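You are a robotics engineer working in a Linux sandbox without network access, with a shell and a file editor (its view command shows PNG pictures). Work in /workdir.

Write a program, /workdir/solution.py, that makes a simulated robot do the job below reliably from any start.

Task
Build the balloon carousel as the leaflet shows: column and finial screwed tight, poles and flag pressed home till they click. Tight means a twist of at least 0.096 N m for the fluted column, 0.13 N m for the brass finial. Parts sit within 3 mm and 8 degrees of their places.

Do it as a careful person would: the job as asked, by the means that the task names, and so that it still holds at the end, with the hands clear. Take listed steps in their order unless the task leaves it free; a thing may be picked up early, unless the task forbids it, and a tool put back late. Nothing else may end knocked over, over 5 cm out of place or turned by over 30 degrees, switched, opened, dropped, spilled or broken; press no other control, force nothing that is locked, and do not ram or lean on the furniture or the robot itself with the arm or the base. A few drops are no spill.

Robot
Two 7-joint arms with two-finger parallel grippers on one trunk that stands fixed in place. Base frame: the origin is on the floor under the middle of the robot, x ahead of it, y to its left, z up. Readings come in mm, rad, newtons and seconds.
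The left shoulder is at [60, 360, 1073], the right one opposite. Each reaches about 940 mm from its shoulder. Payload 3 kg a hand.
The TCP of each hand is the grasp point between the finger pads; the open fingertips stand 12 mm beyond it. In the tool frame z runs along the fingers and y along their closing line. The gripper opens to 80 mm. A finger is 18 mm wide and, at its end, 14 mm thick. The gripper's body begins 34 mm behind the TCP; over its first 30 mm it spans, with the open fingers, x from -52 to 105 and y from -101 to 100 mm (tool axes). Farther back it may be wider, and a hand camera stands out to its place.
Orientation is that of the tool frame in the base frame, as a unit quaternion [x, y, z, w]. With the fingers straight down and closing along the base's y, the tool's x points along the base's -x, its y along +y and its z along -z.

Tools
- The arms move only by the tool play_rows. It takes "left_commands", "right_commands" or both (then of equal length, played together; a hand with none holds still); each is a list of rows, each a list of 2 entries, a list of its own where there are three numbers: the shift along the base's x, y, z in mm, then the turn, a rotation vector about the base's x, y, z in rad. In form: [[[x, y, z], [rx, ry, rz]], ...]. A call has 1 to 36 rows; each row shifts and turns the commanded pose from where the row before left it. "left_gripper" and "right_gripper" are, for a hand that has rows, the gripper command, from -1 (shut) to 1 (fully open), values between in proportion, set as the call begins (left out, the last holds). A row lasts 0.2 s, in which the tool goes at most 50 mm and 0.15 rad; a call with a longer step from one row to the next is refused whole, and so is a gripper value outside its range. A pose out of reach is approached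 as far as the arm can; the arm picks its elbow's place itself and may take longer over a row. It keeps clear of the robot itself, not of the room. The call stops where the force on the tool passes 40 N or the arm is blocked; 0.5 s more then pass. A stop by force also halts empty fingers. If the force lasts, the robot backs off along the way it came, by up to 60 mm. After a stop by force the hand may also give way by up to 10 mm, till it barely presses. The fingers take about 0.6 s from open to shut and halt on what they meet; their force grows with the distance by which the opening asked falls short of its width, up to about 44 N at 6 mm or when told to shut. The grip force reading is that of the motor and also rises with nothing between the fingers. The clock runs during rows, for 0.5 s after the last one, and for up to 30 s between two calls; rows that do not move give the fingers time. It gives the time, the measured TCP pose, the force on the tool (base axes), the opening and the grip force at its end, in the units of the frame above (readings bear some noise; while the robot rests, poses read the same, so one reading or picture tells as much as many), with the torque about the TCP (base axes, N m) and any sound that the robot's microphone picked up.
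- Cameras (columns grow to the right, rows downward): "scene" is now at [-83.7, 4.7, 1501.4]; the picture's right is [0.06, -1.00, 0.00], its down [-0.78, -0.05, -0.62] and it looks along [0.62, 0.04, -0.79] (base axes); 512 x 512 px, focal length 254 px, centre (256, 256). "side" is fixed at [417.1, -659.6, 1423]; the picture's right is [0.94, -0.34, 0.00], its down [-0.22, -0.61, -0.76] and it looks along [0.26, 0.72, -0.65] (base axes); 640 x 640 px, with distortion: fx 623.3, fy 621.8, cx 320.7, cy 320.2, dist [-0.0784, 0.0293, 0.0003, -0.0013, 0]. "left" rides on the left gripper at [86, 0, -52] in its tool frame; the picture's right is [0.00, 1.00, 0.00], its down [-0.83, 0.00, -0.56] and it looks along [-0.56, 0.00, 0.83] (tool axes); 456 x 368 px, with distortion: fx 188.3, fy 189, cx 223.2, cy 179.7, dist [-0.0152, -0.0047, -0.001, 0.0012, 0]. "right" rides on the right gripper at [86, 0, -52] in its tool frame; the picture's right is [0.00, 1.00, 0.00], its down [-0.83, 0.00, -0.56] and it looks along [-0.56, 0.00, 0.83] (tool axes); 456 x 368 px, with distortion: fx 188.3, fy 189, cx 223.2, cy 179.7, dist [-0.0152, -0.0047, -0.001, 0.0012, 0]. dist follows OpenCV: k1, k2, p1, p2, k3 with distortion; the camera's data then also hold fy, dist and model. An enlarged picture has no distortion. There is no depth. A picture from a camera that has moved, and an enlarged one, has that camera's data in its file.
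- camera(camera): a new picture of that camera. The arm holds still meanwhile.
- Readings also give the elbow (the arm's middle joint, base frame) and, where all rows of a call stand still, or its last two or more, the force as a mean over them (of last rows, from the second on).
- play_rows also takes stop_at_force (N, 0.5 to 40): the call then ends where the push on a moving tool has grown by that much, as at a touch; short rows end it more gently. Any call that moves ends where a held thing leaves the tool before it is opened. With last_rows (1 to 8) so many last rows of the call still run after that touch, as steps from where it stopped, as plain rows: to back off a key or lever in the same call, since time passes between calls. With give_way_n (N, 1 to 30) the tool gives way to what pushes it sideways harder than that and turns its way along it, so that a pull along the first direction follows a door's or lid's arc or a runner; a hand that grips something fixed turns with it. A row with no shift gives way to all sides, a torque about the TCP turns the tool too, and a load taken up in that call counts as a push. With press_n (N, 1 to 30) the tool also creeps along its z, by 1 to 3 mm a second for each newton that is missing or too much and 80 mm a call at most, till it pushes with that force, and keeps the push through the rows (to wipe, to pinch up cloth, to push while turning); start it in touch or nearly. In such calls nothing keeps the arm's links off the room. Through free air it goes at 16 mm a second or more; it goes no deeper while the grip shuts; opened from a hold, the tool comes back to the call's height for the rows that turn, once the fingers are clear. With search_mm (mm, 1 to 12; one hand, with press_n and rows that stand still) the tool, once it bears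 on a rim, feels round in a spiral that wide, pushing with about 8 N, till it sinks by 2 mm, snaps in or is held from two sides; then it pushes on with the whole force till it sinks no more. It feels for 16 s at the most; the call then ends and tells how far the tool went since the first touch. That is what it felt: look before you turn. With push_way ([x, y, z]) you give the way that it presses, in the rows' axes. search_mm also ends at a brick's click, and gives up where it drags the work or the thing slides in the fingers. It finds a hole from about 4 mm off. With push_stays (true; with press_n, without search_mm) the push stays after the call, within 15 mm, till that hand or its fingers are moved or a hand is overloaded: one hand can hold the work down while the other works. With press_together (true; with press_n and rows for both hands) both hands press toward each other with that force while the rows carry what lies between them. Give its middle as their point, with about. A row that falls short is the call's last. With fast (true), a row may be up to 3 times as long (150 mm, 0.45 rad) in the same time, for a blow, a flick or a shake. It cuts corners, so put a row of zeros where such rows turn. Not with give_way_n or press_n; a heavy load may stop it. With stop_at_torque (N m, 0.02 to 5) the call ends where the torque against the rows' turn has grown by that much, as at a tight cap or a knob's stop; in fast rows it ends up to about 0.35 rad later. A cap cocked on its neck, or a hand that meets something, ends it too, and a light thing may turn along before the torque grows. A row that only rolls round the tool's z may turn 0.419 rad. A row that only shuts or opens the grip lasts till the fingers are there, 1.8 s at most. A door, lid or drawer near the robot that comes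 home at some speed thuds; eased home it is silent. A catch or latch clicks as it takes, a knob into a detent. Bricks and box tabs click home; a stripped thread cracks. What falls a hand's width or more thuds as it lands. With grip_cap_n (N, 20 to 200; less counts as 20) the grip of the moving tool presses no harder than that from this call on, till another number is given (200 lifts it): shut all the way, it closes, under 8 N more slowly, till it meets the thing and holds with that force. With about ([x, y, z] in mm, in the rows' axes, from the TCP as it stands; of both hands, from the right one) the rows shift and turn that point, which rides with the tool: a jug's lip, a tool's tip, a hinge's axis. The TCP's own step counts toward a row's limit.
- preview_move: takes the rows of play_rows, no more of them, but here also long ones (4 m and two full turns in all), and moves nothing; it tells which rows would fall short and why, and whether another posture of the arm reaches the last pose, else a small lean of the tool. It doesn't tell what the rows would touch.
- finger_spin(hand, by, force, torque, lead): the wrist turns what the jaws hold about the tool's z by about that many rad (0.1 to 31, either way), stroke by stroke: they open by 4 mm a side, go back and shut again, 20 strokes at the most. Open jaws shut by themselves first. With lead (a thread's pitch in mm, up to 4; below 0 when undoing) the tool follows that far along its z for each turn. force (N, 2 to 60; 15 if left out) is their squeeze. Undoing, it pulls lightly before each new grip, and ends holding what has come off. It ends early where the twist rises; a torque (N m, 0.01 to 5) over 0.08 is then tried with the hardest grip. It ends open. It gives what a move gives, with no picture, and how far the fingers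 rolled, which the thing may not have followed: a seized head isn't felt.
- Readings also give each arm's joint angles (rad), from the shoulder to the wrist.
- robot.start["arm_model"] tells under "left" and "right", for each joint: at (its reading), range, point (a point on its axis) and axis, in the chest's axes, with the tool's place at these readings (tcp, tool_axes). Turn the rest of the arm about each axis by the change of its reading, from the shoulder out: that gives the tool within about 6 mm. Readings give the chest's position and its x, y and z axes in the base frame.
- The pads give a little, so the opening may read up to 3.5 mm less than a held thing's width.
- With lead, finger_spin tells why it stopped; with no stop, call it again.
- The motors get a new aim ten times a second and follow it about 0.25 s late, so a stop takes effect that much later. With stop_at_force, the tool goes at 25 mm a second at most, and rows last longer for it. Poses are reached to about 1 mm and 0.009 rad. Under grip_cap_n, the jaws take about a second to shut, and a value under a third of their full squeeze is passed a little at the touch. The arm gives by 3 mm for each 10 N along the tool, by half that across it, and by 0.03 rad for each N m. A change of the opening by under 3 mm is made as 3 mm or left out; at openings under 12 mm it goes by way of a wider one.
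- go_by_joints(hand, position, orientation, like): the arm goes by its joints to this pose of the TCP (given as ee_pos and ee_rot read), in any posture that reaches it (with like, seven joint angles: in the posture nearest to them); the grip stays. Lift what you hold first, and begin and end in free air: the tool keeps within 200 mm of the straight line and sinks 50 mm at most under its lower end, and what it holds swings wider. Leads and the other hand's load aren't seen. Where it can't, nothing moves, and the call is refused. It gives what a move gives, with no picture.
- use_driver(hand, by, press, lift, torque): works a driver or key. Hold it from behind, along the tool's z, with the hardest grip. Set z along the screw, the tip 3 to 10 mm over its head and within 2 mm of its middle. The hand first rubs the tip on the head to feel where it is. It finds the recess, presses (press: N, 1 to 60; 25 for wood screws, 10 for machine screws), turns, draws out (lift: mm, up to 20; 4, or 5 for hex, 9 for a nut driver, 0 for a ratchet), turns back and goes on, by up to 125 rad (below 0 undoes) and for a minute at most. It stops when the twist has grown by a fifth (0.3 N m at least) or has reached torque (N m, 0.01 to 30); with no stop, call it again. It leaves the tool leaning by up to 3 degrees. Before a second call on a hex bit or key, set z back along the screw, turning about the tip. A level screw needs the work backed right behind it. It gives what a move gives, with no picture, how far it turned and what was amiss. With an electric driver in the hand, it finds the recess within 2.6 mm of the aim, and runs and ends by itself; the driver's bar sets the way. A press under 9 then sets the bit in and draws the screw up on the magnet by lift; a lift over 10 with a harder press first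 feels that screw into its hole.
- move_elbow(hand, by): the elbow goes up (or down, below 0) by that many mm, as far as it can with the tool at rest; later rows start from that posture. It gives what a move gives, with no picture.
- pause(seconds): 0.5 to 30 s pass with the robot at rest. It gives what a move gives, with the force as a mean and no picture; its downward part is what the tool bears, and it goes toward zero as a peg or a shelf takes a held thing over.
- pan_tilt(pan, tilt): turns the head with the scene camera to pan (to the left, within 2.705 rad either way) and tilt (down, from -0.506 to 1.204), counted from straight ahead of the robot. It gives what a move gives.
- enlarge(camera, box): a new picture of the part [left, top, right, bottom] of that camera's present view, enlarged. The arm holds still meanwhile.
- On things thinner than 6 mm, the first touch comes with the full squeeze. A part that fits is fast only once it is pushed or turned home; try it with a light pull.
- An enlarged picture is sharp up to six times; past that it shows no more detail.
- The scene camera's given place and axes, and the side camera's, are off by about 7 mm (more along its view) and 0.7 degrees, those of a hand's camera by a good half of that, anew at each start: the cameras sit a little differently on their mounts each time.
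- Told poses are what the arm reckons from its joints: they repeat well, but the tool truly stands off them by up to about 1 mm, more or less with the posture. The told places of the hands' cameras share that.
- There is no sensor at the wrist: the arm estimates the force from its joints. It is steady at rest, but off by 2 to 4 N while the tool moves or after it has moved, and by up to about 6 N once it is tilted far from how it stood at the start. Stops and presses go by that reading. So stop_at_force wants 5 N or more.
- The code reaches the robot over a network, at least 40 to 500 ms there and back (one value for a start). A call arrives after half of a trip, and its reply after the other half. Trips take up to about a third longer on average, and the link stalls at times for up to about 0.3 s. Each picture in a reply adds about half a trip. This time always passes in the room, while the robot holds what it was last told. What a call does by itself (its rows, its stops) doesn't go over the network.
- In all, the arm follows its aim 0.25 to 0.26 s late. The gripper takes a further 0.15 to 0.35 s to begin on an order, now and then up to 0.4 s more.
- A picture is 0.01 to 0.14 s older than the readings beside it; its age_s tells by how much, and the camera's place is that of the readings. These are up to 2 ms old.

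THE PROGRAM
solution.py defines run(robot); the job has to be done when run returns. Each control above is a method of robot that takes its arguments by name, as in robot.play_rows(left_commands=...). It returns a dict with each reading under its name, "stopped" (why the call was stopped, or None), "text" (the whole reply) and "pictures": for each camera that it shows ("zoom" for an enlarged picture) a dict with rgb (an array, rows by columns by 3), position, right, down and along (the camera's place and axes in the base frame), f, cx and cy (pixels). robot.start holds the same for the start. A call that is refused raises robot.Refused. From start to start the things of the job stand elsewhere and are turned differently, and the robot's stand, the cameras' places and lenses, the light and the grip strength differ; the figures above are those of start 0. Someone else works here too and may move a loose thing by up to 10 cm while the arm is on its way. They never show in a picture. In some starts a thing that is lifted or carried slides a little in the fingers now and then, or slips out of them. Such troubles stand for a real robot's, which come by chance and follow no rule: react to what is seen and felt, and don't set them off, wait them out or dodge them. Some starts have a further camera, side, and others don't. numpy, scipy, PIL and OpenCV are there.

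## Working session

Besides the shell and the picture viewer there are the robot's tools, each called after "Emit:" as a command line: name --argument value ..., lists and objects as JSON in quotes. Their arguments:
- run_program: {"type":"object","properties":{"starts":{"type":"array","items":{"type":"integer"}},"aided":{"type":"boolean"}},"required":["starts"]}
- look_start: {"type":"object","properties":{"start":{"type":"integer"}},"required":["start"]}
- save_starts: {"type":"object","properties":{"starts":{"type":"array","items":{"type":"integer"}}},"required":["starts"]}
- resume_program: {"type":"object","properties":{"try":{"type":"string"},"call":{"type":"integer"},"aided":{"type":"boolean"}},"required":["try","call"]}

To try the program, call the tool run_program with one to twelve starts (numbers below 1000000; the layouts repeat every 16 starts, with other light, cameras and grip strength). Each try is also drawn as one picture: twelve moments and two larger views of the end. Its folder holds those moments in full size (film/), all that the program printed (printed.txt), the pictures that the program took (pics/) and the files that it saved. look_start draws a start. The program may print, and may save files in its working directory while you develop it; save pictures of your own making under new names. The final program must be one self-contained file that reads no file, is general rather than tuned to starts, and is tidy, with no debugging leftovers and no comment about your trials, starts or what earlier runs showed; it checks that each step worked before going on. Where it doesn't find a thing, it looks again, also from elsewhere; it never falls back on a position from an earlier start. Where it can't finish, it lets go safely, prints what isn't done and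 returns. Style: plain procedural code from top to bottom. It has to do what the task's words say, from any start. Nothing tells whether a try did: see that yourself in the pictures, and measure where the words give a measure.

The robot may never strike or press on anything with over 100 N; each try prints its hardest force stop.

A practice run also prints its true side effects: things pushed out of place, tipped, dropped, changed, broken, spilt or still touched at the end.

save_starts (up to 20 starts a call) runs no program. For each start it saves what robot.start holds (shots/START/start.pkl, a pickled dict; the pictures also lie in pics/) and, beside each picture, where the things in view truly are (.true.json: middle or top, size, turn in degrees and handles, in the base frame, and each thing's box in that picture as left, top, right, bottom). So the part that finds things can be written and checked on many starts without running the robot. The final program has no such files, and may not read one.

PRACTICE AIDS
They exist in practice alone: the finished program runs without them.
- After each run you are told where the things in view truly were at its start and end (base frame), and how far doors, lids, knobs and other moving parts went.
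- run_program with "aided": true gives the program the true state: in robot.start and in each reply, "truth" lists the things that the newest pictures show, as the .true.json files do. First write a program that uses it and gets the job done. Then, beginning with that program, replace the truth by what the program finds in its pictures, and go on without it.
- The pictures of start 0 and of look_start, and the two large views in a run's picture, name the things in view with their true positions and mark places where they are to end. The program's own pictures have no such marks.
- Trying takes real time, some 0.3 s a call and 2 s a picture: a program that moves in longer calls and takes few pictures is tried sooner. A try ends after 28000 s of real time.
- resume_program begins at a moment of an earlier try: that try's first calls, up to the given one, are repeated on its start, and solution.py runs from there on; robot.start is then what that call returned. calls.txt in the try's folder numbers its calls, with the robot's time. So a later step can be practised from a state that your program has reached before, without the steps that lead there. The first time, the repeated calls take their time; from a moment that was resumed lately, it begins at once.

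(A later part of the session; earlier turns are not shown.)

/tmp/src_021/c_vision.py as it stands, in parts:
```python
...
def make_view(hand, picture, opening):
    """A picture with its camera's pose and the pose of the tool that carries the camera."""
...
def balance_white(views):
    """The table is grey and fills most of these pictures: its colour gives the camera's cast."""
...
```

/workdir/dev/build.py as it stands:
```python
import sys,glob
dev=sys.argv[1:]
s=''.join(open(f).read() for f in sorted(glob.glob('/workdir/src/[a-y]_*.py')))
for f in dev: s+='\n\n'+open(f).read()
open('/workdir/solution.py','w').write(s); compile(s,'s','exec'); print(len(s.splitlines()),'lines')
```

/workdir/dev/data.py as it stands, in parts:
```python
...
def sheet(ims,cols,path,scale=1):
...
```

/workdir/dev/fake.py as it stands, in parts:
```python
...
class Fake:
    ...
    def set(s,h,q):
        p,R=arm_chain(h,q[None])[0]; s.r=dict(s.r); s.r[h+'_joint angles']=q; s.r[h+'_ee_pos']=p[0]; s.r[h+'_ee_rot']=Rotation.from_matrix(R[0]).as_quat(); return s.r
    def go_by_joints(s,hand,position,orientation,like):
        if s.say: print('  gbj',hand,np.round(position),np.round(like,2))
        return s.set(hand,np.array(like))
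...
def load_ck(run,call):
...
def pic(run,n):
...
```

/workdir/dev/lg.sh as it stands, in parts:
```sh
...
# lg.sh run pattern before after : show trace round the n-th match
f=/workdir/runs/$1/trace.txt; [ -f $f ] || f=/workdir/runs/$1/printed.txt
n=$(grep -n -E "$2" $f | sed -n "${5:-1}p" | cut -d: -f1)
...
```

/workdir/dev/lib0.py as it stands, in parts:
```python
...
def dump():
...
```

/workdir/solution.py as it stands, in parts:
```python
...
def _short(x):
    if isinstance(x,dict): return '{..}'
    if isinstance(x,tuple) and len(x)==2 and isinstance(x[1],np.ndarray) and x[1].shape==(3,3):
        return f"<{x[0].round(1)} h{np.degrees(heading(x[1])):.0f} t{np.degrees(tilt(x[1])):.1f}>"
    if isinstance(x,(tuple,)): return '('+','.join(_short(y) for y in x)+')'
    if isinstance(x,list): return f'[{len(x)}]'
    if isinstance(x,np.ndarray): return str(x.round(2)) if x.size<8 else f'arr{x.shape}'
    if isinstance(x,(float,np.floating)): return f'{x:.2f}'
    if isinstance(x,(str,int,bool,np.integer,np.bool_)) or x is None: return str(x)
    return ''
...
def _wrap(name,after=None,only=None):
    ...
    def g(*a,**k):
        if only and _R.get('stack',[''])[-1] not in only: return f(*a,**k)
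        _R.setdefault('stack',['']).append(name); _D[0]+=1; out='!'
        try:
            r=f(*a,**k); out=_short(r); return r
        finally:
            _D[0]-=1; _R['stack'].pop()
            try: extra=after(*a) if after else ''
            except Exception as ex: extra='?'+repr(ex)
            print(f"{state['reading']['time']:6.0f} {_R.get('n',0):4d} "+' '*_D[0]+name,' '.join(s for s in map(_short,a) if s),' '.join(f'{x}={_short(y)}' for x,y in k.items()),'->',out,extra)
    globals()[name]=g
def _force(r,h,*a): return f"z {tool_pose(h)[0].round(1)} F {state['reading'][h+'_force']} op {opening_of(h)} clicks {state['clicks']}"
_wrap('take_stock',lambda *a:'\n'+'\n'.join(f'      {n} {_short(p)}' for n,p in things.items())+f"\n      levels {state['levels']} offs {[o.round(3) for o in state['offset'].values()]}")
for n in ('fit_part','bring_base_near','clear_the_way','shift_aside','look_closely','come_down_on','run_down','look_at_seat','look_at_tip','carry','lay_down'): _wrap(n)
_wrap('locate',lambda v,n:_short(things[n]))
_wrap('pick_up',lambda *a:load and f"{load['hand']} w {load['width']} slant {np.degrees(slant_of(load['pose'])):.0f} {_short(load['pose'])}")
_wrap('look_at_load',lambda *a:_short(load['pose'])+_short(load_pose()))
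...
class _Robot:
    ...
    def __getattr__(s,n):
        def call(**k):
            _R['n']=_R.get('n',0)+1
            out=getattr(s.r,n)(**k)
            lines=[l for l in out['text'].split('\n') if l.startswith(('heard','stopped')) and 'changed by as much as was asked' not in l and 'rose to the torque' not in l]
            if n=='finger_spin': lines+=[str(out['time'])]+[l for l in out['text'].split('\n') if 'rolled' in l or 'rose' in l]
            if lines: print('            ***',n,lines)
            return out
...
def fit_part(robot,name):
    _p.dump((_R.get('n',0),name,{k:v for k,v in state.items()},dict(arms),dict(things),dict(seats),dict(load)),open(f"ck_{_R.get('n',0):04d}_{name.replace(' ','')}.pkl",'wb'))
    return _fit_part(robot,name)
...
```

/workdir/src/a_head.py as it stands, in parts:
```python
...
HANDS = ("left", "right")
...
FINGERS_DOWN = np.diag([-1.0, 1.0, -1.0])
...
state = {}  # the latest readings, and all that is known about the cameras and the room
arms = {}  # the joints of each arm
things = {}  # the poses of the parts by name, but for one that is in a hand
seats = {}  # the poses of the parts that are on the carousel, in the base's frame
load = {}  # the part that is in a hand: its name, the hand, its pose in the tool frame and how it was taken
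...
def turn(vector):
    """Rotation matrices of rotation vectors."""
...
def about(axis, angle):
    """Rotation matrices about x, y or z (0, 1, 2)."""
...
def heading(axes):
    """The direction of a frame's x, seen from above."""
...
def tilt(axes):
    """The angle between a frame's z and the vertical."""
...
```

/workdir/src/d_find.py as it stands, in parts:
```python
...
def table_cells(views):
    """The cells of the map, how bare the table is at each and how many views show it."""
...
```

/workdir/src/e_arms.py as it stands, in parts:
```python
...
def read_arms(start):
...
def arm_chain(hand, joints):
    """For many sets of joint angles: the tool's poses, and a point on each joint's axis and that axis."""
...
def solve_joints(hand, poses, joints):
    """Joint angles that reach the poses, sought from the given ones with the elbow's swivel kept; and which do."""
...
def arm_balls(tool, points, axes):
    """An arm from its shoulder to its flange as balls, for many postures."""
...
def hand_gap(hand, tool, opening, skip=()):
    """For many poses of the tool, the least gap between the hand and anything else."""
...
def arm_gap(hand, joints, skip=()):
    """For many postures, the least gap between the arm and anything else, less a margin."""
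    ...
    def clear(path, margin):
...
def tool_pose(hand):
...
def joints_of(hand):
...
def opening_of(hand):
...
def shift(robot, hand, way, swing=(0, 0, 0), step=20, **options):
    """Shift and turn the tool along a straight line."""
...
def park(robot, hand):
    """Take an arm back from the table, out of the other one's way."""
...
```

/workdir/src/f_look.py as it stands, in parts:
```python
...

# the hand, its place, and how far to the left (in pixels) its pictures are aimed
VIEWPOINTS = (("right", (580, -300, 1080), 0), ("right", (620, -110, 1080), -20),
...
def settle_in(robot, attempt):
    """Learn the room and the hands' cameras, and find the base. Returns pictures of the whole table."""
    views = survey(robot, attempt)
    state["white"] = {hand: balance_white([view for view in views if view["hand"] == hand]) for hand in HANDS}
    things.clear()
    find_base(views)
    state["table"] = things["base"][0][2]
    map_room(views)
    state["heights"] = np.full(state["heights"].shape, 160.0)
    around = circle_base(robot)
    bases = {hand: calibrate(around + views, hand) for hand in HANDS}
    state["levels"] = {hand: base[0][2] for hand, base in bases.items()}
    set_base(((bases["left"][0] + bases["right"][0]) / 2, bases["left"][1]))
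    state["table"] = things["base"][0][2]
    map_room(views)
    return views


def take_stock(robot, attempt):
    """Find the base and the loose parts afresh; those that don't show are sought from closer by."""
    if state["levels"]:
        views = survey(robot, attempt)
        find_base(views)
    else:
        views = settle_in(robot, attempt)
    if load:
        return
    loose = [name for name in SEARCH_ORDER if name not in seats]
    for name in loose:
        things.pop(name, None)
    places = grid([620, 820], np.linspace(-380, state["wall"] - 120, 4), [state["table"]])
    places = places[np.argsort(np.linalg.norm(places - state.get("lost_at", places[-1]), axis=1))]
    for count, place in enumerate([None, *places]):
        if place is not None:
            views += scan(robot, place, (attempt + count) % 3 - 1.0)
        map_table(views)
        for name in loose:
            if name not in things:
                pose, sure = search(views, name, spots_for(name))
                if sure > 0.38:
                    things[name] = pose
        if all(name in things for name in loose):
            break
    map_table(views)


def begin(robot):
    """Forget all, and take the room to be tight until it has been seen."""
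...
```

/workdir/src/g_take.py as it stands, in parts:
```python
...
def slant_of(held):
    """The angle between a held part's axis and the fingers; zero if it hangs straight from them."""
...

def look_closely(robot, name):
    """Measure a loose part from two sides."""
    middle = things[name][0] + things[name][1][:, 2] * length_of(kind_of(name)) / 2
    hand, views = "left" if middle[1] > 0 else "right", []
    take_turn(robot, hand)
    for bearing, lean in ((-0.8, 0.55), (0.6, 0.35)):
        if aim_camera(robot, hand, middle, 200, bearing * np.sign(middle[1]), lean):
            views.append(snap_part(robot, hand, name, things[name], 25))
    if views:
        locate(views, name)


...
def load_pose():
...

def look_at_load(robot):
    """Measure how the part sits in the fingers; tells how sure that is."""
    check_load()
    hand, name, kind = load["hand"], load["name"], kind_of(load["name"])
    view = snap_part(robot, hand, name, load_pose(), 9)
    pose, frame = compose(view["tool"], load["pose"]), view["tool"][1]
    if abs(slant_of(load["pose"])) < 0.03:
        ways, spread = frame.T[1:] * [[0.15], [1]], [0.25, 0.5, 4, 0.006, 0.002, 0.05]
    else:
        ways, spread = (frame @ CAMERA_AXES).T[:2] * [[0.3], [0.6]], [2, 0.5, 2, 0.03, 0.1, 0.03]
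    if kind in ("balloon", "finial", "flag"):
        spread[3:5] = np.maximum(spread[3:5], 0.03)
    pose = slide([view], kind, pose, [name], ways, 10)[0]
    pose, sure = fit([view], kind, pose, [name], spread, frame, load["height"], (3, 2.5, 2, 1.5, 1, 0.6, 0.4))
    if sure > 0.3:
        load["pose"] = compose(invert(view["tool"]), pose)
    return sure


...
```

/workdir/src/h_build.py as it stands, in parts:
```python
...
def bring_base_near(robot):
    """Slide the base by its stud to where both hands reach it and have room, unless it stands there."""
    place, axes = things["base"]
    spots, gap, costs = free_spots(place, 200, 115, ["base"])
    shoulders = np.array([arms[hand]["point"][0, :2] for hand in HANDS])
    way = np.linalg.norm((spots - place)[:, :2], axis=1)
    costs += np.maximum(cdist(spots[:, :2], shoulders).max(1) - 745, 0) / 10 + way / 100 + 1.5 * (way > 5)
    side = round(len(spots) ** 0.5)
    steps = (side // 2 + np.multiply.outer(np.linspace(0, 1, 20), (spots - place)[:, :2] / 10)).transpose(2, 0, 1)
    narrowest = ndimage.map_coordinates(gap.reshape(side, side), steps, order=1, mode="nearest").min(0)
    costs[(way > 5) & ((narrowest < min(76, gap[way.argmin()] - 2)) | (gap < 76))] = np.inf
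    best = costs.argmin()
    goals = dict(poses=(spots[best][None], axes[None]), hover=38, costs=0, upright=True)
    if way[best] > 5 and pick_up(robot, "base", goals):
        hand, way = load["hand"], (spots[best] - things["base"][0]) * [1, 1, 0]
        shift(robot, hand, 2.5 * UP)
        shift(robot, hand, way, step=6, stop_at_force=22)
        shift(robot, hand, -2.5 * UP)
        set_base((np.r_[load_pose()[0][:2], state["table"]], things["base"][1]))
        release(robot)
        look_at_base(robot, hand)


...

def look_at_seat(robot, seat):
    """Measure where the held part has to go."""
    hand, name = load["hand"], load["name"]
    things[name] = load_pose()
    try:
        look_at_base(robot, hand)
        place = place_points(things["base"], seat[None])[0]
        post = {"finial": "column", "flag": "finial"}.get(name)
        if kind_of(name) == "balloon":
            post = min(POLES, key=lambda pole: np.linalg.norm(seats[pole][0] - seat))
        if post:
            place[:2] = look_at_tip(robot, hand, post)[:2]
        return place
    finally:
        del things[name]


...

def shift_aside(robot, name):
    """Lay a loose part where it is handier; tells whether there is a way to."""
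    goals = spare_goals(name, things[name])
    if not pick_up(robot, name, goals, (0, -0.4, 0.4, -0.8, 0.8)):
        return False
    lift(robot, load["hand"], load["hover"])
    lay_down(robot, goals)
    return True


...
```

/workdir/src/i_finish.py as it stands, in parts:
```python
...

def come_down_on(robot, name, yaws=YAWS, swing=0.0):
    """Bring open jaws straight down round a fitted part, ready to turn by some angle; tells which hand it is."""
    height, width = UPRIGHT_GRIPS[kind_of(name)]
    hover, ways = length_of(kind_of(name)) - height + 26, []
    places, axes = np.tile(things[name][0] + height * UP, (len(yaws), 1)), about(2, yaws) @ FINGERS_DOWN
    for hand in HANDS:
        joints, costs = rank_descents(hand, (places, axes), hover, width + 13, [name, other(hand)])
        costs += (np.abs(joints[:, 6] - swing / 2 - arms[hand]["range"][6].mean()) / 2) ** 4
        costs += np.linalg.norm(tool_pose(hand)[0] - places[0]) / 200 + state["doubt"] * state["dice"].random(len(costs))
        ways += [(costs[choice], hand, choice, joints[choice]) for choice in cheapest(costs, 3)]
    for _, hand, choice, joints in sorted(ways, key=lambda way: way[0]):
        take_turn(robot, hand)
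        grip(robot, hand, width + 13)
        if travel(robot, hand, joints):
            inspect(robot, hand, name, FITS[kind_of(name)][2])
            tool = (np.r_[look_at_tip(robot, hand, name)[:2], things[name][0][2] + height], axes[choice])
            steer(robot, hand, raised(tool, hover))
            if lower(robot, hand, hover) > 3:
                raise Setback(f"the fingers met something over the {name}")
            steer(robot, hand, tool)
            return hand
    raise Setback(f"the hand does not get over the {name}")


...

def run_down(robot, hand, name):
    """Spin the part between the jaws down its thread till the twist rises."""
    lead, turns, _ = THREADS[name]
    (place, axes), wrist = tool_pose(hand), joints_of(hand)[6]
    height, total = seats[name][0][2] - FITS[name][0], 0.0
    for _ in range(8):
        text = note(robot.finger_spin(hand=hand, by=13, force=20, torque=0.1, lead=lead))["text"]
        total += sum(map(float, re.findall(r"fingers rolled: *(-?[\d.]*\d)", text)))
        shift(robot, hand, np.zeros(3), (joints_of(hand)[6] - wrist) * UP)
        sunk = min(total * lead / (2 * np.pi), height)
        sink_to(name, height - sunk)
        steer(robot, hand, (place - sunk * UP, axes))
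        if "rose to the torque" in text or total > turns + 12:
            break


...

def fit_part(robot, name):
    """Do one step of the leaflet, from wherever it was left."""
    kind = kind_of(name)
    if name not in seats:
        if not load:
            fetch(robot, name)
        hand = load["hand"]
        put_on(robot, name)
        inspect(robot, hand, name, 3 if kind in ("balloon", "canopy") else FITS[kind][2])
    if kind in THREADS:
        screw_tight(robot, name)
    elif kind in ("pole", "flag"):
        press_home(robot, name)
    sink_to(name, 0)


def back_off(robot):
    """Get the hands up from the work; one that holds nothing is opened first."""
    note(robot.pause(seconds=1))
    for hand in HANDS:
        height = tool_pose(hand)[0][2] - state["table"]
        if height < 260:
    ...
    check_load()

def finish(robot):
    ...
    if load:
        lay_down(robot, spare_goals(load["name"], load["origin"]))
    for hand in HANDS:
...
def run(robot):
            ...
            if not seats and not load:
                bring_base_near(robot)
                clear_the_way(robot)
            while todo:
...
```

```bash
cd /workdir && df -h . | tail -1 && du -sh runs && cat > dev/x_trace.py <<'EOF'
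import time as _t, pickle as _p, functools as _f, traceback as _tb, builtins as _b
np.set_printoptions(suppress=True,linewidth=200,precision=2)
_T0=_t.time(); _R={}
def _log(*a):
    with open('trace.txt','a') as f: _b.print(*a,file=f)
def print(*a):
    _log('>>>>>>',*a); _R['said']=_R.get('said',0)+1
    if _R['said']<6 or not str(a[0]).startswith('Looking'): _b.print(str(a[0])[:110])
def _short(x):
    if isinstance(x,dict): return '{..}'
    if isinstance(x,tuple) and len(x)==2 and isinstance(x[1],np.ndarray) and x[1].shape==(3,3):
        return f"<{x[0].round(1)} h{np.degrees(heading(x[1])):.0f} t{np.degrees(tilt(x[1])):.1f}>"
    if isinstance(x,(tuple,)): return '('+','.join(_short(y) for y in x)+')'
    if isinstance(x,list): return f'[{len(x)}]'
    if isinstance(x,np.ndarray): return str(x.round(2)) if x.size<8 else f'arr{x.shape}'
    if isinstance(x,(float,np.floating)): return f'{x:.2f}'
    if isinstance(x,(str,int,bool,np.integer,np.bool_)) or x is None: return str(x)
    return ''
_D=[0]
def _wrap(name,after=None,only=None):
    if name not in globals(): return
    f=globals()[name]
    def g(*a,**k):
        if only and _R.get('stack',[''])[-1] not in only: return f(*a,**k)
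        _R.setdefault('stack',['']).append(name); _D[0]+=1; out='!'
        try:
            r=f(*a,**k); out=_short(r); return r
        except Exception as ex:
            if not isinstance(ex,Setback) and not getattr(ex,'told',0):
                _log(_tb.format_exc()); ex.told=1
            raise
        finally:
            _D[0]-=1; _R['stack'].pop()
            try: extra=after(*a) if after else ''
            except Exception as ex: extra='?'
            _log(f"{state['reading']['time']:6.0f} {_R.get('n',0):4d} "+' '*_D[0]+name,' '.join(s for s in map(_short,a) if s),' '.join(f'{x}={_short(y)}' for x,y in k.items()),'->',out,extra)
    globals()[name]=g
def _force(r,h,*a): return f"z {tool_pose(h)[0].round(1)} F {state['reading'][h+'_force']} op {opening_of(h)} clicks {state['clicks']}"
_wrap('take_stock',lambda *a:'\n'+'\n'.join(f'      {n} {_short(p)}' for n,p in things.items())+f"\n      levels {[round(float(v),1) for v in state['levels'].values()]} wall {state['wall']:.0f} offs {[(o*[1,1,1,1e3,1e3,1e3]).round(1) for o in state['offset'].values()]}")
for n in ('fit_part','bring_base_near','clear_the_way','shift_aside','look_closely','come_down_on','run_down','look_at_seat','look_at_tip','carry','lay_down','calibrate','twist_held','seat_height','look_again','nudge','back_off','finish','put_on'): _wrap(n)
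_wrap('locate',lambda v,n:_short(things[n]))
_wrap('pick_up',lambda *a:load and f"{load['hand']} w {load['width']} slant {np.degrees(slant_of(load['pose'])):.0f} {_short(load['pose'])}")
_wrap('look_at_load',lambda *a:_short(load['pose'])+_short(load_pose()))
_wrap('look_at_base',lambda *a:_short(things['base']))
_wrap('inspect',lambda r,h,n,*a:_short(seats.get(n)))
_wrap('fit',only=('inspect','look_at_tip','seat_height'))
_wrap('search',only=('locate','take_stock'))
_wrap('lower',_force); _wrap('press',_force)
class _Robot:
    def __init__(s,r): s.r=r; s.start=r.start; s.Refused=r.Refused
    def __getattr__(s,n):
        def call(**k):
            _R['n']=_R.get('n',0)+1
            rec=dict(n=_R['n'],name=n,args=k,stack=list(_R.get('stack',[])))
            try: out=getattr(s.r,n)(**k)
            except s.Refused as ex:
                _log('            *** REFUSED',_R['n'],n,str(ex)[:200]); _p.dump(dict(rec,refused=str(ex)),open('calls.pkl','ab')); _R['n']-=1; raise
            _p.dump(dict(rec,out={a:b for a,b in out.items() if a!='pictures'}),open('calls.pkl','ab'))
            lines=[l[:90] for l in out['text'].split('\n') if l.startswith(('heard','stopped')) and 'changed by as much as was asked' not in l and 'rose to the torque' not in l]
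            if n=='finger_spin': lines+=[str(out['time'])]+[l for l in out['text'].split('\n') if 'rolled' in l or 'rose' in l]
            if n=='go_by_joints':
                d=np.array(out[k['hand']+'_joint angles'])-k['like']
                if np.abs(d).max()>0.15: lines+=['posture off by '+str(d.round(2))]
            if lines: _log('            ***',_R['n'],n,lines)
            return out
        return call
def _keep(name):
    _p.dump((_R.get('n',0),name,{k:v for k,v in state.items() if k!='views'},dict(arms),dict(things),dict(seats),dict(load)),open(f"ck_{_R.get('n',0):04d}_{name.replace(' ','')}.pkl",'wb'))
_fit_part=fit_part
def fit_part(robot,name):
    _keep(name); return _fit_part(robot,name)
_put_on=put_on
def put_on(robot,name):
    _keep('put'+name); return _put_on(robot,name)
_back_off=back_off
def back_off(robot):
    _keep('setback'); return _back_off(robot)
_run=run
def run(robot):
    _run(_Robot(robot))
    _keep('end')
    print(f'real {_t.time()-_T0:.0f} cpu {_t.process_time():.0f}')
EOF
grep -n -E "Looking|\*\*\*|take_stock|levels|Not done" runs/024_start56/printed.txt | cut -c1-260 | head -20; sed -n 15,60p runs/024_start56/calls.txt | tr '\n' ';'
```

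```text
/dev/vda        252G  3.8G   78G   5% /
2.3G	runs
1:   223   66 take_stock 0  -> None 
11:      levels {'left': np.float64(728.361013977909), 'right': np.float64(720.4420802952764)} offs [array([-0.  ,  0.  ,  0.09,  0.  , -0.  , -0.  ]), array([ 1.03,  2.19,  0.78,  0.01,  0.  , -0.  ])]
14:Looking again, as it found no way there; nothing moved.
15:   340  122 take_stock 1  -> None 
25:      levels {'left': np.float64(728.361013977909), 'right': np.float64(720.4420802952764)} offs [array([-0.  ,  0.  ,  0.09,  0.  , -0.  , -0.  ]), array([ 1.03,  2.19,  0.78,  0.01,  0.  , -0.  ])]
28:Looking again, as it found no way there; nothing moved.
29:   470  171 take_stock 2  -> None 
39:      levels {'left': np.float64(728.361013977909), 'right': np.float64(720.4420802952764)} offs [array([-0.  ,  0.  ,  0.09,  0.  , -0.  , -0.  ]), array([ 1.03,  2.19,  0.78,  0.01,  0.  , -0.  ])]
42:Looking again, as it found no way there; nothing moved.
43:   568  214 take_stock 3  -> None 
53:      levels {'left': np.float64(728.361013977909), 'right': np.float64(720.4420802952764)} offs [array([-0.  ,  0.  ,  0.09,  0.  , -0.  , -0.  ]), array([ 1.03,  2.19,  0.78,  0.01,  0.  , -0.  ])]
56:Looking again, as it found no way there; nothing moved.
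57:   712  269 take_stock 4  -> None 
67:      levels {'left': np.float64(728.361013977909), 'right': np.float64(720.4420802952764)} offs [array([-0.  ,  0.  ,  0.09,  0.  , -0.  , -0.  ]), array([ 1.03,  2.19,  0.78,  0.01,  0.  , -0.  ])]
72:Looking again, as the column is not to be seen.
73:   861  313 take_stock 5  -> None 
83:      levels {'left': np.float64(728.361013977909), 'right': np.float64(720.4420802952764)} offs [array([-0.  ,  0.  ,  0.09,  0.  , -0.  , -0.  ]), array([ 1.03,  2.19,  0.78,  0.01,  0.  , -0.  ])]
93:Looking again, as the column is not to be seen.
94:   914  338 take_stock 6  -> ! 
104:      levels {'left': np.float64(728.361013977909), 'right': np.float64(720.4420802952764)} offs [array([-0.  ,  0.  ,  0.09,  0.  , -0.  , -0.  ]), array([ 1.03,  2.19,  0.78,  0.01,  0.  , -0.  ])]
15 15.2 s go_by_joints;16 16.1 s play_rows;17 18.4 s play_rows;18 19.6 s go_by_joints;19 21.8 s go_by_joints;20 24.1 s go_by_joints;21 25.5 s go_by_joints;22 28.3 s go_by_joints;23 28.6 s enlarge;24 29.2 s enlarge;25 29.5 s enlarge;26 29.9 s enlarge;27 30.9 s play_rows;28 32.8 s go_by_joints;29 34.5 s go_by_joints;30 34.7 s enlarge;31 35.1 s enlarge;32 35.4 s enlarge;33 35.8 s enlarge;34 40.0 s go_by_joints;35 41.8 s go_by_joints;36 42.0 s enlarge;37 74.0 s go_by_joints;38 75.9 s go_by_joints;39 101.4 s go_by_joints;40 103.5 s go_by_joints;41 103.7 s enlarge;42 104.1 s enlarge;43 104.5 s enlarge;44 104.8 s enlarge;45 123.2 s go_by_joints;46 125.2 s go_by_joints;47 143.6 s go_by_joints;48 143.9 s enlarge;49 144.2 s enlarge;50 144.5 s enlarge;51 144.9 s enlarge;52 176.6 s go_by_joints;53 176.9 s enlarge;54 177.2 s enlarge;55 177.6 s enlarge;56 177.9 s enlarge;57 199.8 s go_by_joints;58 200.0 s enlarge;59 200.3 s enlarge;60 200.7 s enlarge;
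```

View /workdir/runs/024_start56/film.png

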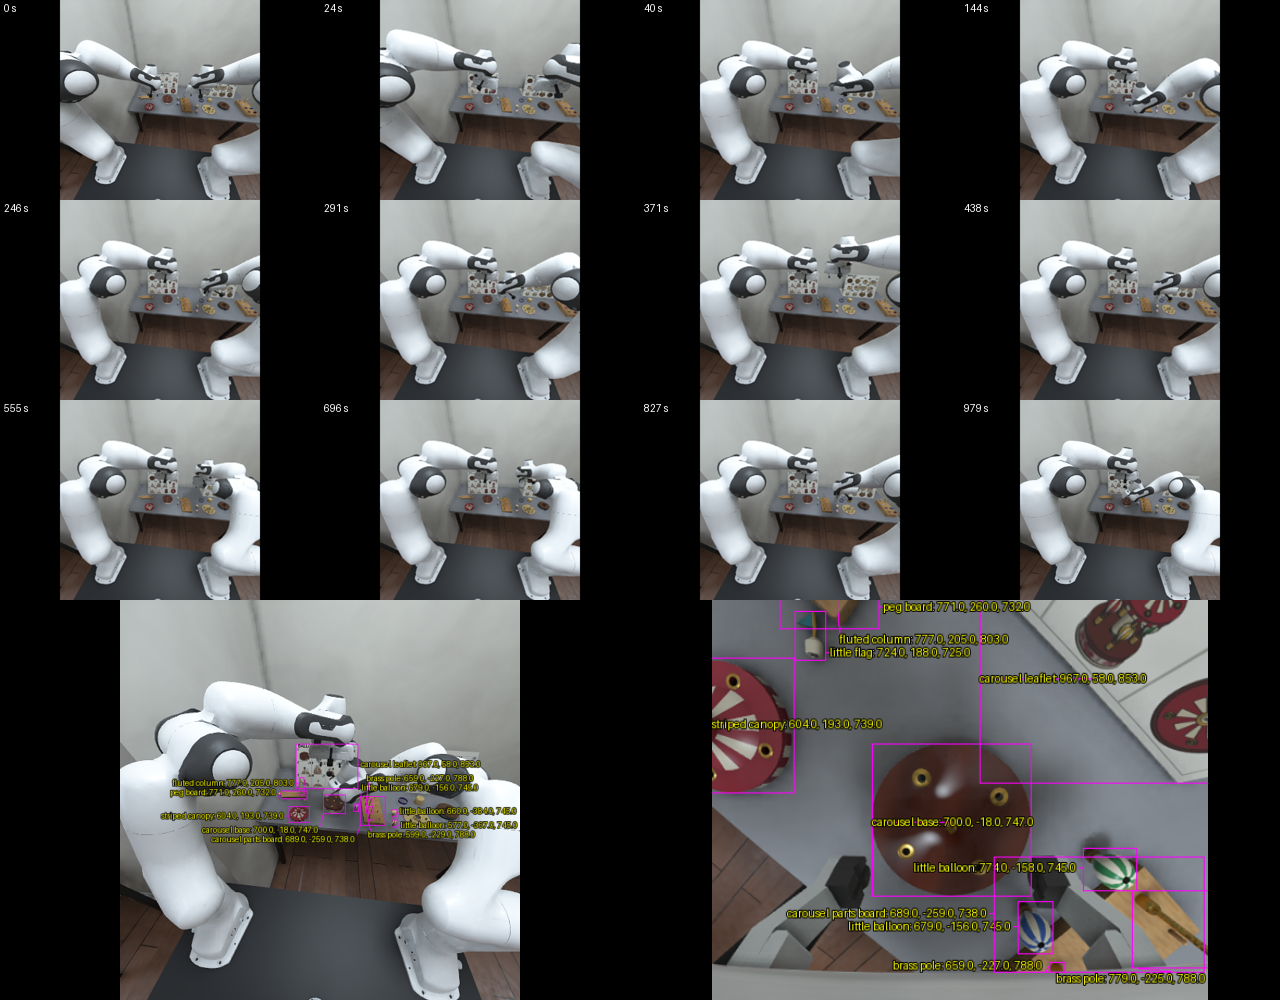

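```bash
cd /workdir && sed -n 1,14p runs/024_start56/printed.txt | cut -c1-200; sed -n 1,15p runs/024_start56/calls.txt | tr '\n' ';'; ls runs/024_start56/ runs/024_start56/pics | head -30
```

```text
   223   66 take_stock 0  -> None 
      base <[741.7 -25.7 724.4] h-9 t0.0>
      balloon blue <[ 677.8 -158.3  723.2] h-2 t0.0>
      balloon yellow <[ 659.3 -383.8  722.7] h64 t0.0>
      balloon green <[ 772.3 -159.4  723.3] h-148 t0.0>
      pole 1 <[ 658.7 -228.   731.3] h162 t0.0>
      pole 2 <[ 599.  -230.1  731.2] h160 t0.0>
      pole 3 <[ 718.4 -226.8  730.3] h-161 t0.0>
      pole 4 <[ 777.7 -225.3  730.5] h176 t0.1>
      flag <[712.8 171.1 730.7] h175 t20.8>
      levels {'left': np.float64(728.361013977909), 'right': np.float64(720.4420802952764)} offs [array([-0.  ,  0.  ,  0.09,  0.  , -0.  , -0.  ]), array([ 1.03,  2.19,  0.78,  0.01,  0.  , -0.  ])]
   250   70  pick_up base {..}  -> ! {}
   250   70 bring_base_near   -> ! 
Looking again, as it found no way there; nothing moved.
1 2.2 s go_by_joints;2 3.9 s go_by_joints;3 4.8 s play_rows;4 6.1 s go_by_joints;5 6.3 s enlarge;6 6.7 s enlarge;7 7.1 s enlarge;8 7.4 s enlarge;9 8.4 s play_rows;10 10.7 s go_by_joints;11 10.9 s enlarge;12 11.3 s enlarge;13 11.6 s enlarge;14 11.9 s enlarge;15 15.2 s go_by_joints;runs/024_start56/:
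calls.txt
ck_0269_column.pkl
ck_0331_column.pkl
film
film.png
pics
printed.txt
solution.py

runs/024_start56/pics:
000_left.json
000_left.png
000_right.json
000_right.png
000_scene.json
000_scene.png
000_side.json
000_side.png
006_zoom.json
006_zoom.png
007_zoom.json
007_zoom.png
008_zoom.json
008_zoom.png
009_zoom.json
009_zoom.png
012_zoom.json
012_zoom.png
013_zoom.json
```

```bash
cd /workdir && cat > /tmp/t1.py <<'EOF'
exec(open('/workdir/dev/fake.py').read())
r,name=load_ck('024_start56',269)
print('wall',state['wall'],'front',state['front'],'table',state['table'])
q=joints_of('left'); print(q,tool_pose('left')[0])
b=arm_balls(*arm_chain('left',q[None]))[0]; print(b.round(0)); print(arm_gap('left',q[None]),hand_gap('left',arm_chain('left',q[None])[0],80))
import json
for s in range(16):
    st=pickle.load(open(f'/workdir/shots/{s}/start.pkl','rb'))
    read_arms(st); q=np.array(st['left_joint angles']); b=arm_balls(*arm_chain('left',q[None]))[0]
    print(s,(b[:,1]+b[:,3]).max().round(),np.array(st['chest position']),np.array(st['left_ee_pos']),q)
for f in sorted(glob.glob('/workdir/runs/024_*/ck_*column.pkl')):
    st=pickle.load(open(f,'rb'))[2]; print(f[14:26],st['wall'],st['front'])
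EOF
python3 /tmp/t1.py
```

```text
wall 176.0 front 520.0 table 720.4420802952764
[ 0.55  0.33 -0.01  1.61  0.    1.21  0.55] [ 620.1   19.7 1080.3]
[[ 120.  323. 1282.   65.]
 [ 240.  311. 1346.   65.]
 [ 186.  222. 1346.   65.]
 [ 281.  225. 1404.   62.]
 [ 337.  191. 1379.   60.]
 [ 424.  190. 1351.   50.]
 [ 508.  175. 1321.   48.]
 [ 586.  133. 1287.   56.]
 [ 542.   60. 1287.   54.]
 [ 620.   19. 1325.   50.]
 [ 620.   19. 1280.   50.]
 [ 620.   19. 1220.   52.]]
[-217.94] [54.65]
0 468.0 [  -0.1    0.  1073.1] [ 481.9  255.4 1068.3] [ 0.1  -0.34  0.13  2.44  0.05  1.04  0.2 ]
1 462.0 [  -0.    0. 1073.] [ 608.   277.3 1010.5] [ 0.08  0.08  0.07  2.13 -0.01  0.93  0.15]
2 462.0 [   0.     0.1 1073. ] [ 549.6  251.8 1042.2] [ 0.11 -0.11  0.1   2.27  0.01  0.98  0.21]
3 470.0 [  -0.     0.2 1073.1] [562.7 314.3 987.7] [ 0.07 -0.02  0.02  2.33  0.    0.84  0.09]
4 465.0 [   0.     0.  1072.9] [ 587.8  272.7 1082.2] [ 0.12 -0.05  0.04  2.1   0.    1.09  0.16]
5 468.0 [  -0.    -0.1 1073. ] [ 508.   264.8 1063.2] [ 0.11 -0.26  0.1   2.38  0.03  1.02  0.18]
6 456.0 [   0.     0.  1072.9] [ 542.2  221.1 1007.3] [ 0.2  -0.06  0.08  2.31  0.01  0.89  0.28]
7 462.0 [  -0.    -0.1 1073. ] [ 632.8  286.4 1037.3] [ 0.1   0.12  0.03  2.01 -0.    1.01  0.13]
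8 447.0 [   0.1    0.1 1073.1] [ 589.7  186.9 1072.3] [ 0.22  0.03  0.1   2.03 -0.    1.08  0.32]
9 469.0 [  -0.2   -0.1 1073. ] [ 457.   252.6 1064.1] [ 0.11 -0.41  0.15  2.51  0.07  1.03  0.21]
10 441.0 [  -0.1    0.  1073. ] [632.2 206.1 992. ] [ 0.2   0.21  0.07  2.   -0.02  0.93  0.27]
11 472.0 [  -0.2   -0.  1073.1] [ 547.5  322.  1004.5] [ 0.04 -0.09  0.04  2.36  0.    0.87  0.07]
12 498.0 [   0.1    0.1 1072.9] [596.6 361.9 994.5] [-0.01  0.06  0.    2.21 -0.    0.88 -0.  ]
13 468.0 [   0.1    0.1 1073.2] [ 535.4  276.4 1082.7] [ 0.08 -0.2   0.09  2.27  0.02  1.08  0.16]
14 457.0 [  -0.1    0.  1073. ] [ 553.   237.  1005.3] [ 0.11 -0.04  0.13  2.29  0.01  0.89  0.24]
15 466.0 [  -0.1   -0.1 1073. ] [ 620.4  296.3 1060.8] [ 0.06  0.06  0.06  2.03 -0.01  1.06  0.11]
024_start48/ 492.0 572.0
024_start50/ 492.0 520.0
024_start51/ 544.0 524.0
024_start52/ 492.0 524.0
024_start53/ 496.0 524.0
024_start54/ 496.0 524.0
024_start55/ 492.0 524.0
024_start56/ 176.0 520.0
024_start56/ 176.0 520.0
024_start57/ 496.0 524.0
024_start58/ 444.0 524.0
024_start59/ 496.0 524.0
```

```bash
cd /workdir && cat > /tmp/t2.py <<'EOF'
exec(open('/workdir/dev/fake.py').read())
def survey_views(run):
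    V=[]
    for k in range(16):
        V.append(make_view('right' if k<8 else 'left',pic(run,k),80))
    return V
ims=[]
for run,ck in (('024_start56',269),('024_start58',None),('024_start48',None),('024_start51',None)):
    ck=ck or int(sorted(glob.glob(f'/workdir/runs/{run}/ck_*'))[0].split('ck_')[1][:4])
    r,name=load_ck(run,ck); V=survey_views(run)
    print(run,state['white'],[balance_white([v for v in V if v['hand']==h]) for h in HANDS])
    b=things['base']; things.clear(); things['base']=b
    cells,bare,seen=table_cells(V)
    ims.append((bare[::-1,::-1]*255))
    if run.endswith('56'): sheet([v['rgb'] for v in V[8:]],4,'/tmp/a.png',0.45)
sheet(ims,2,'/tmp/b.png',1.5)
EOF
python3 /tmp/t2.py
```

```text
024_start56 {'left': array([108., 112., 117.]), 'right': array([121., 128., 139.])} [array([108., 112., 117.]), array([121., 128., 139.])]
024_start58 {'left': array([87., 86., 88.]), 'right': array([114., 113., 113.])} [array([87., 86., 88.]), array([114., 113., 113.])]
024_start48 {'left': array([122., 117., 118.]), 'right': array([136., 128., 127.])} [array([122., 117., 118.]), array([136., 128., 127.])]
024_start51 {'left': array([117., 114., 112.]), 'right': array([128., 126., 123.])} [array([117., 114., 112.]), array([128., 126., 123.])]
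```

View /tmp/a.png

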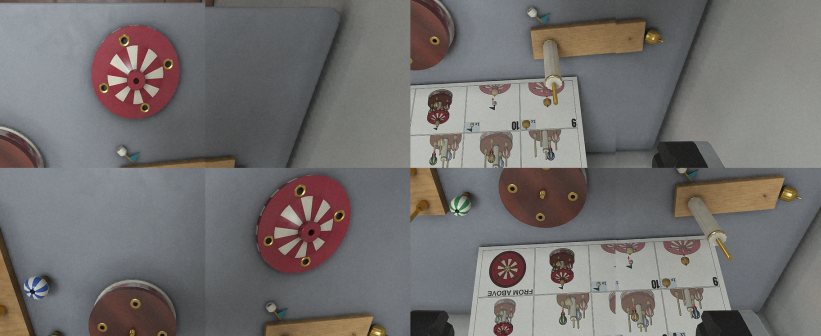

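View /tmp/b.png

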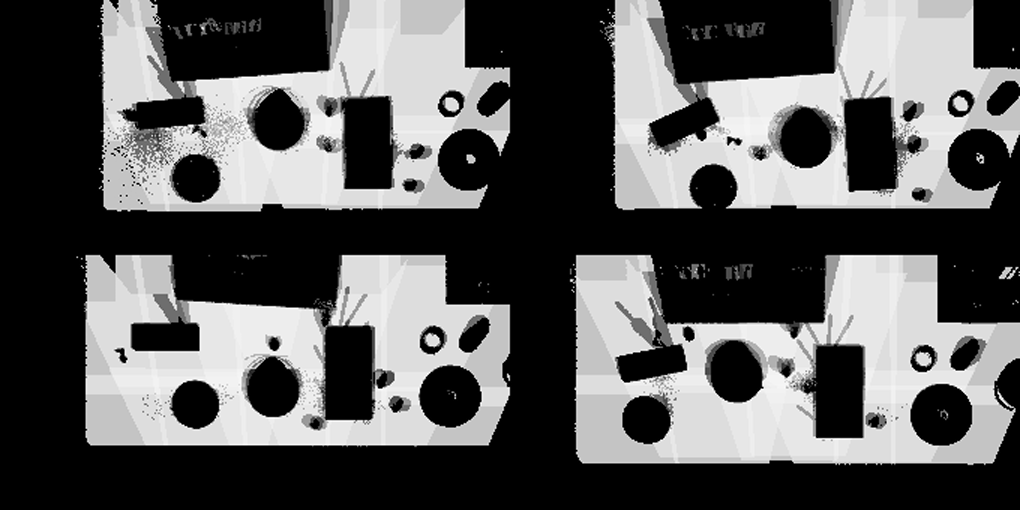

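```bash
cd /workdir && cat > dev/x_probe.py <<'EOF'
import pickle as _p
def run(robot):
    np.set_printoptions(suppress=True,linewidth=200,precision=2)
    begin(robot); state.update(table=720.,wall=535.,heights=state['heights']+200)
    L=[]; out=open('trace.txt','w')
    def say(*a): print(*a,file=out,flush=True)
    park(robot,'left')
    h='right'; dice=np.random.default_rng(1)
    def ik(p,R,sw):
        seeds=np.array([[0,0.5,sw,1.7,0,1.0,0]]); sh=arms[h]['point'][0]
        seeds[:,0]=np.arctan2(*(p-sh)[1::-1])*arms[h]['axis'][0,2]-0.7*sw
        q,ok=solve_joints(h,(np.array([p],float),R[None]),seeds); return q[0],ok[0]
    def gbj(q,tag):
        t=state['reading']['time']; q0=joints_of(h)
        try: r=go_by_joints(robot,h,q)
        except robot.Refused as e: say(tag,'REFUSED',e,q); return
        say(tag,'dt',round(r['time']-t,1),'like',q,'off',joints_of(h)-q,r['stopped']); L.append(('g',q0,q,joints_of(h)))
    def rows(d,w,tag):
        q0=joints_of(h); p,R=tool_pose(h); t=state['reading']['time']
        pred=solve_joints(h,((p+d)[None],(turn(w)@R)[None]),q0[None])[0][0]
        r=shift(robot,h,np.array(d,float),np.array(w,float),step=30)
        say(tag,d,w,'dt',round(r['time']-t,1),'from',q0,'off',joints_of(h)-pred,'miss',(tool_pose(h)[0]-p-d).round(1),r['stopped']); L.append(('r',q0,d,w,joints_of(h)))
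    for sw in (0,-0.5,0.5,-1.0,1.0):
        q,ok=ik(np.array([620,-200,1080.]),FINGERS_DOWN,sw); gbj(q,f'sw {sw}')
        rows([0,0,0],[0,0,0],' still')
        rows([0,0,-60],[0,0,0],' down'); rows([0,0,60],[0,0,0],' up')
        rows([0,0,0],[0,0,1.2],' roll'); rows([0,0,0],[0,0,-1.2],' roll')
        rows([80,200,0],[0,0,0],' lat'); rows([-80,-200,0],[0,0,0],' lat')
        rows([0,0,0],[0,-0.6,0],' pitch'); rows([0,0,0],[0,0.6,0],' pitch')
    q,ok=ik(np.array([620,-150,1080.]),FINGERS_DOWN,0)
    for q7 in (1.5,1.8,1.9,2.0,0,-3.0,-3.3,-3.45,-3.57,0,1.9,-3.4,0):
        q[6]=q7; gbj(q.copy(),'q7')
    q[6]=1.0; gbj(q.copy(),'q7'); rows([0,0,0],[0,0,-0.8],' roll'); rows([0,0,0],[0,0,-0.5],' roll'); rows([0,0,0],[0,0,0.5],' roll')
    q[6]=-2.5; gbj(q.copy(),'q7'); rows([0,0,0],[0,0,0.8],' roll'); rows([0,0,0],[0,0,0.5],' roll'); rows([0,0,0],[0,0,-0.5],' roll')
    for k in range(25):
        R=about(2,dice.uniform(-3.14,3.14))@about(1,dice.uniform(-0.9,0.9))@FINGERS_DOWN
        q,ok=ik(np.array([dice.uniform(560,760),dice.uniform(-300,0),1090.]),R,dice.choice([0,-0.5,0.5,-1]))
        if ok and arm_gap(h,q[None])[0]>0: gbj(q,'rand')
    _p.dump(L,open('log.pkl','wb'))
EOF
python3 dev/build.py dev/x_probe.py
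```

```text
1928 lines
```

Emit:
run_program --starts '[51]' --aided true

```text
start 51: the program ran to its end; ended at 242 s after 93 calls; force stops 0; side effects: none; picture: runs/025_start51/film.png
truly, at the start (base frame, mm): carousel base middle [751.0, 111.0, 747.0], turned 179.0 degrees; little balloon middle [624.0, -252.0, 745.0], turned 59.0 degrees; little balloon middle [713.0, -77.0, 745.0], turned -9.0 degrees; little balloon middle [758.0, -21.0, 745.0], turned 63.0 degrees; little balloon middle [861.0, -41.0, 745.0], turned 84.0 degrees; striped canopy middle [635.0, 349.0, 739.0], turned -131.0 degrees; fluted column middle [794.0, 279.0, 803.0], turned -79.0 degrees; brass pole middle [615.0, -128.0, 788.0], turned -90.0 degrees; brass pole middle [675.0, -128.0, 788.0], turned -90.0 degrees; brass pole middle [735.0, -128.0, 788.0], turned -90.0 degrees; brass pole middle [795.0, -128.0, 788.0], turned -90.0 degrees; brass finial middle [859.0, 237.0, 734.0], turned -145.0 degrees; little flag middle [849.0, 319.0, 725.0], turned -118.0 degrees; carousel parts board middle [705.0, -160.0, 738.0], turned -90.0 degrees; straw hat brim middle [650.0, -430.0, 729.0], turned -78.0 degrees
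truly, at the end (base frame, mm): carousel base middle [751.0, 111.0, 747.0], turned 179.0 degrees; little balloon middle [624.0, -252.0, 745.0], turned 59.0 degrees; little balloon middle [713.0, -77.0, 745.0], turned -9.0 degrees; little balloon middle [758.0, -21.0, 745.0], turned 63.0 degrees; little balloon middle [861.0, -41.0, 745.0], turned 84.0 degrees; striped canopy middle [635.0, 349.0, 739.0], turned -131.0 degrees; fluted column middle [794.0, 279.0, 803.0], turned -79.0 degrees; brass pole middle [615.0, -128.0, 788.0], turned -90.0 degrees; brass pole middle [675.0, -128.0, 788.0], turned -90.0 degrees; brass pole middle [735.0, -128.0, 788.0], turned -90.0 degrees; brass pole middle [795.0, -128.0, 788.0], turned -90.0 degrees; brass finial middle [859.0, 237.0, 734.0], turned -145.0 degrees; little flag middle [849.0, 319.0, 725.0], turned -118.0 degrees; carousel parts board middle [705.0, -160.0, 738.0], turned -90.0 degrees; straw hat brim middle [650.0, -430.0, 729.0], turned -78.0 degrees; hat band middle [795.0, -380.0, 726.0], turned -90.0 degrees
```

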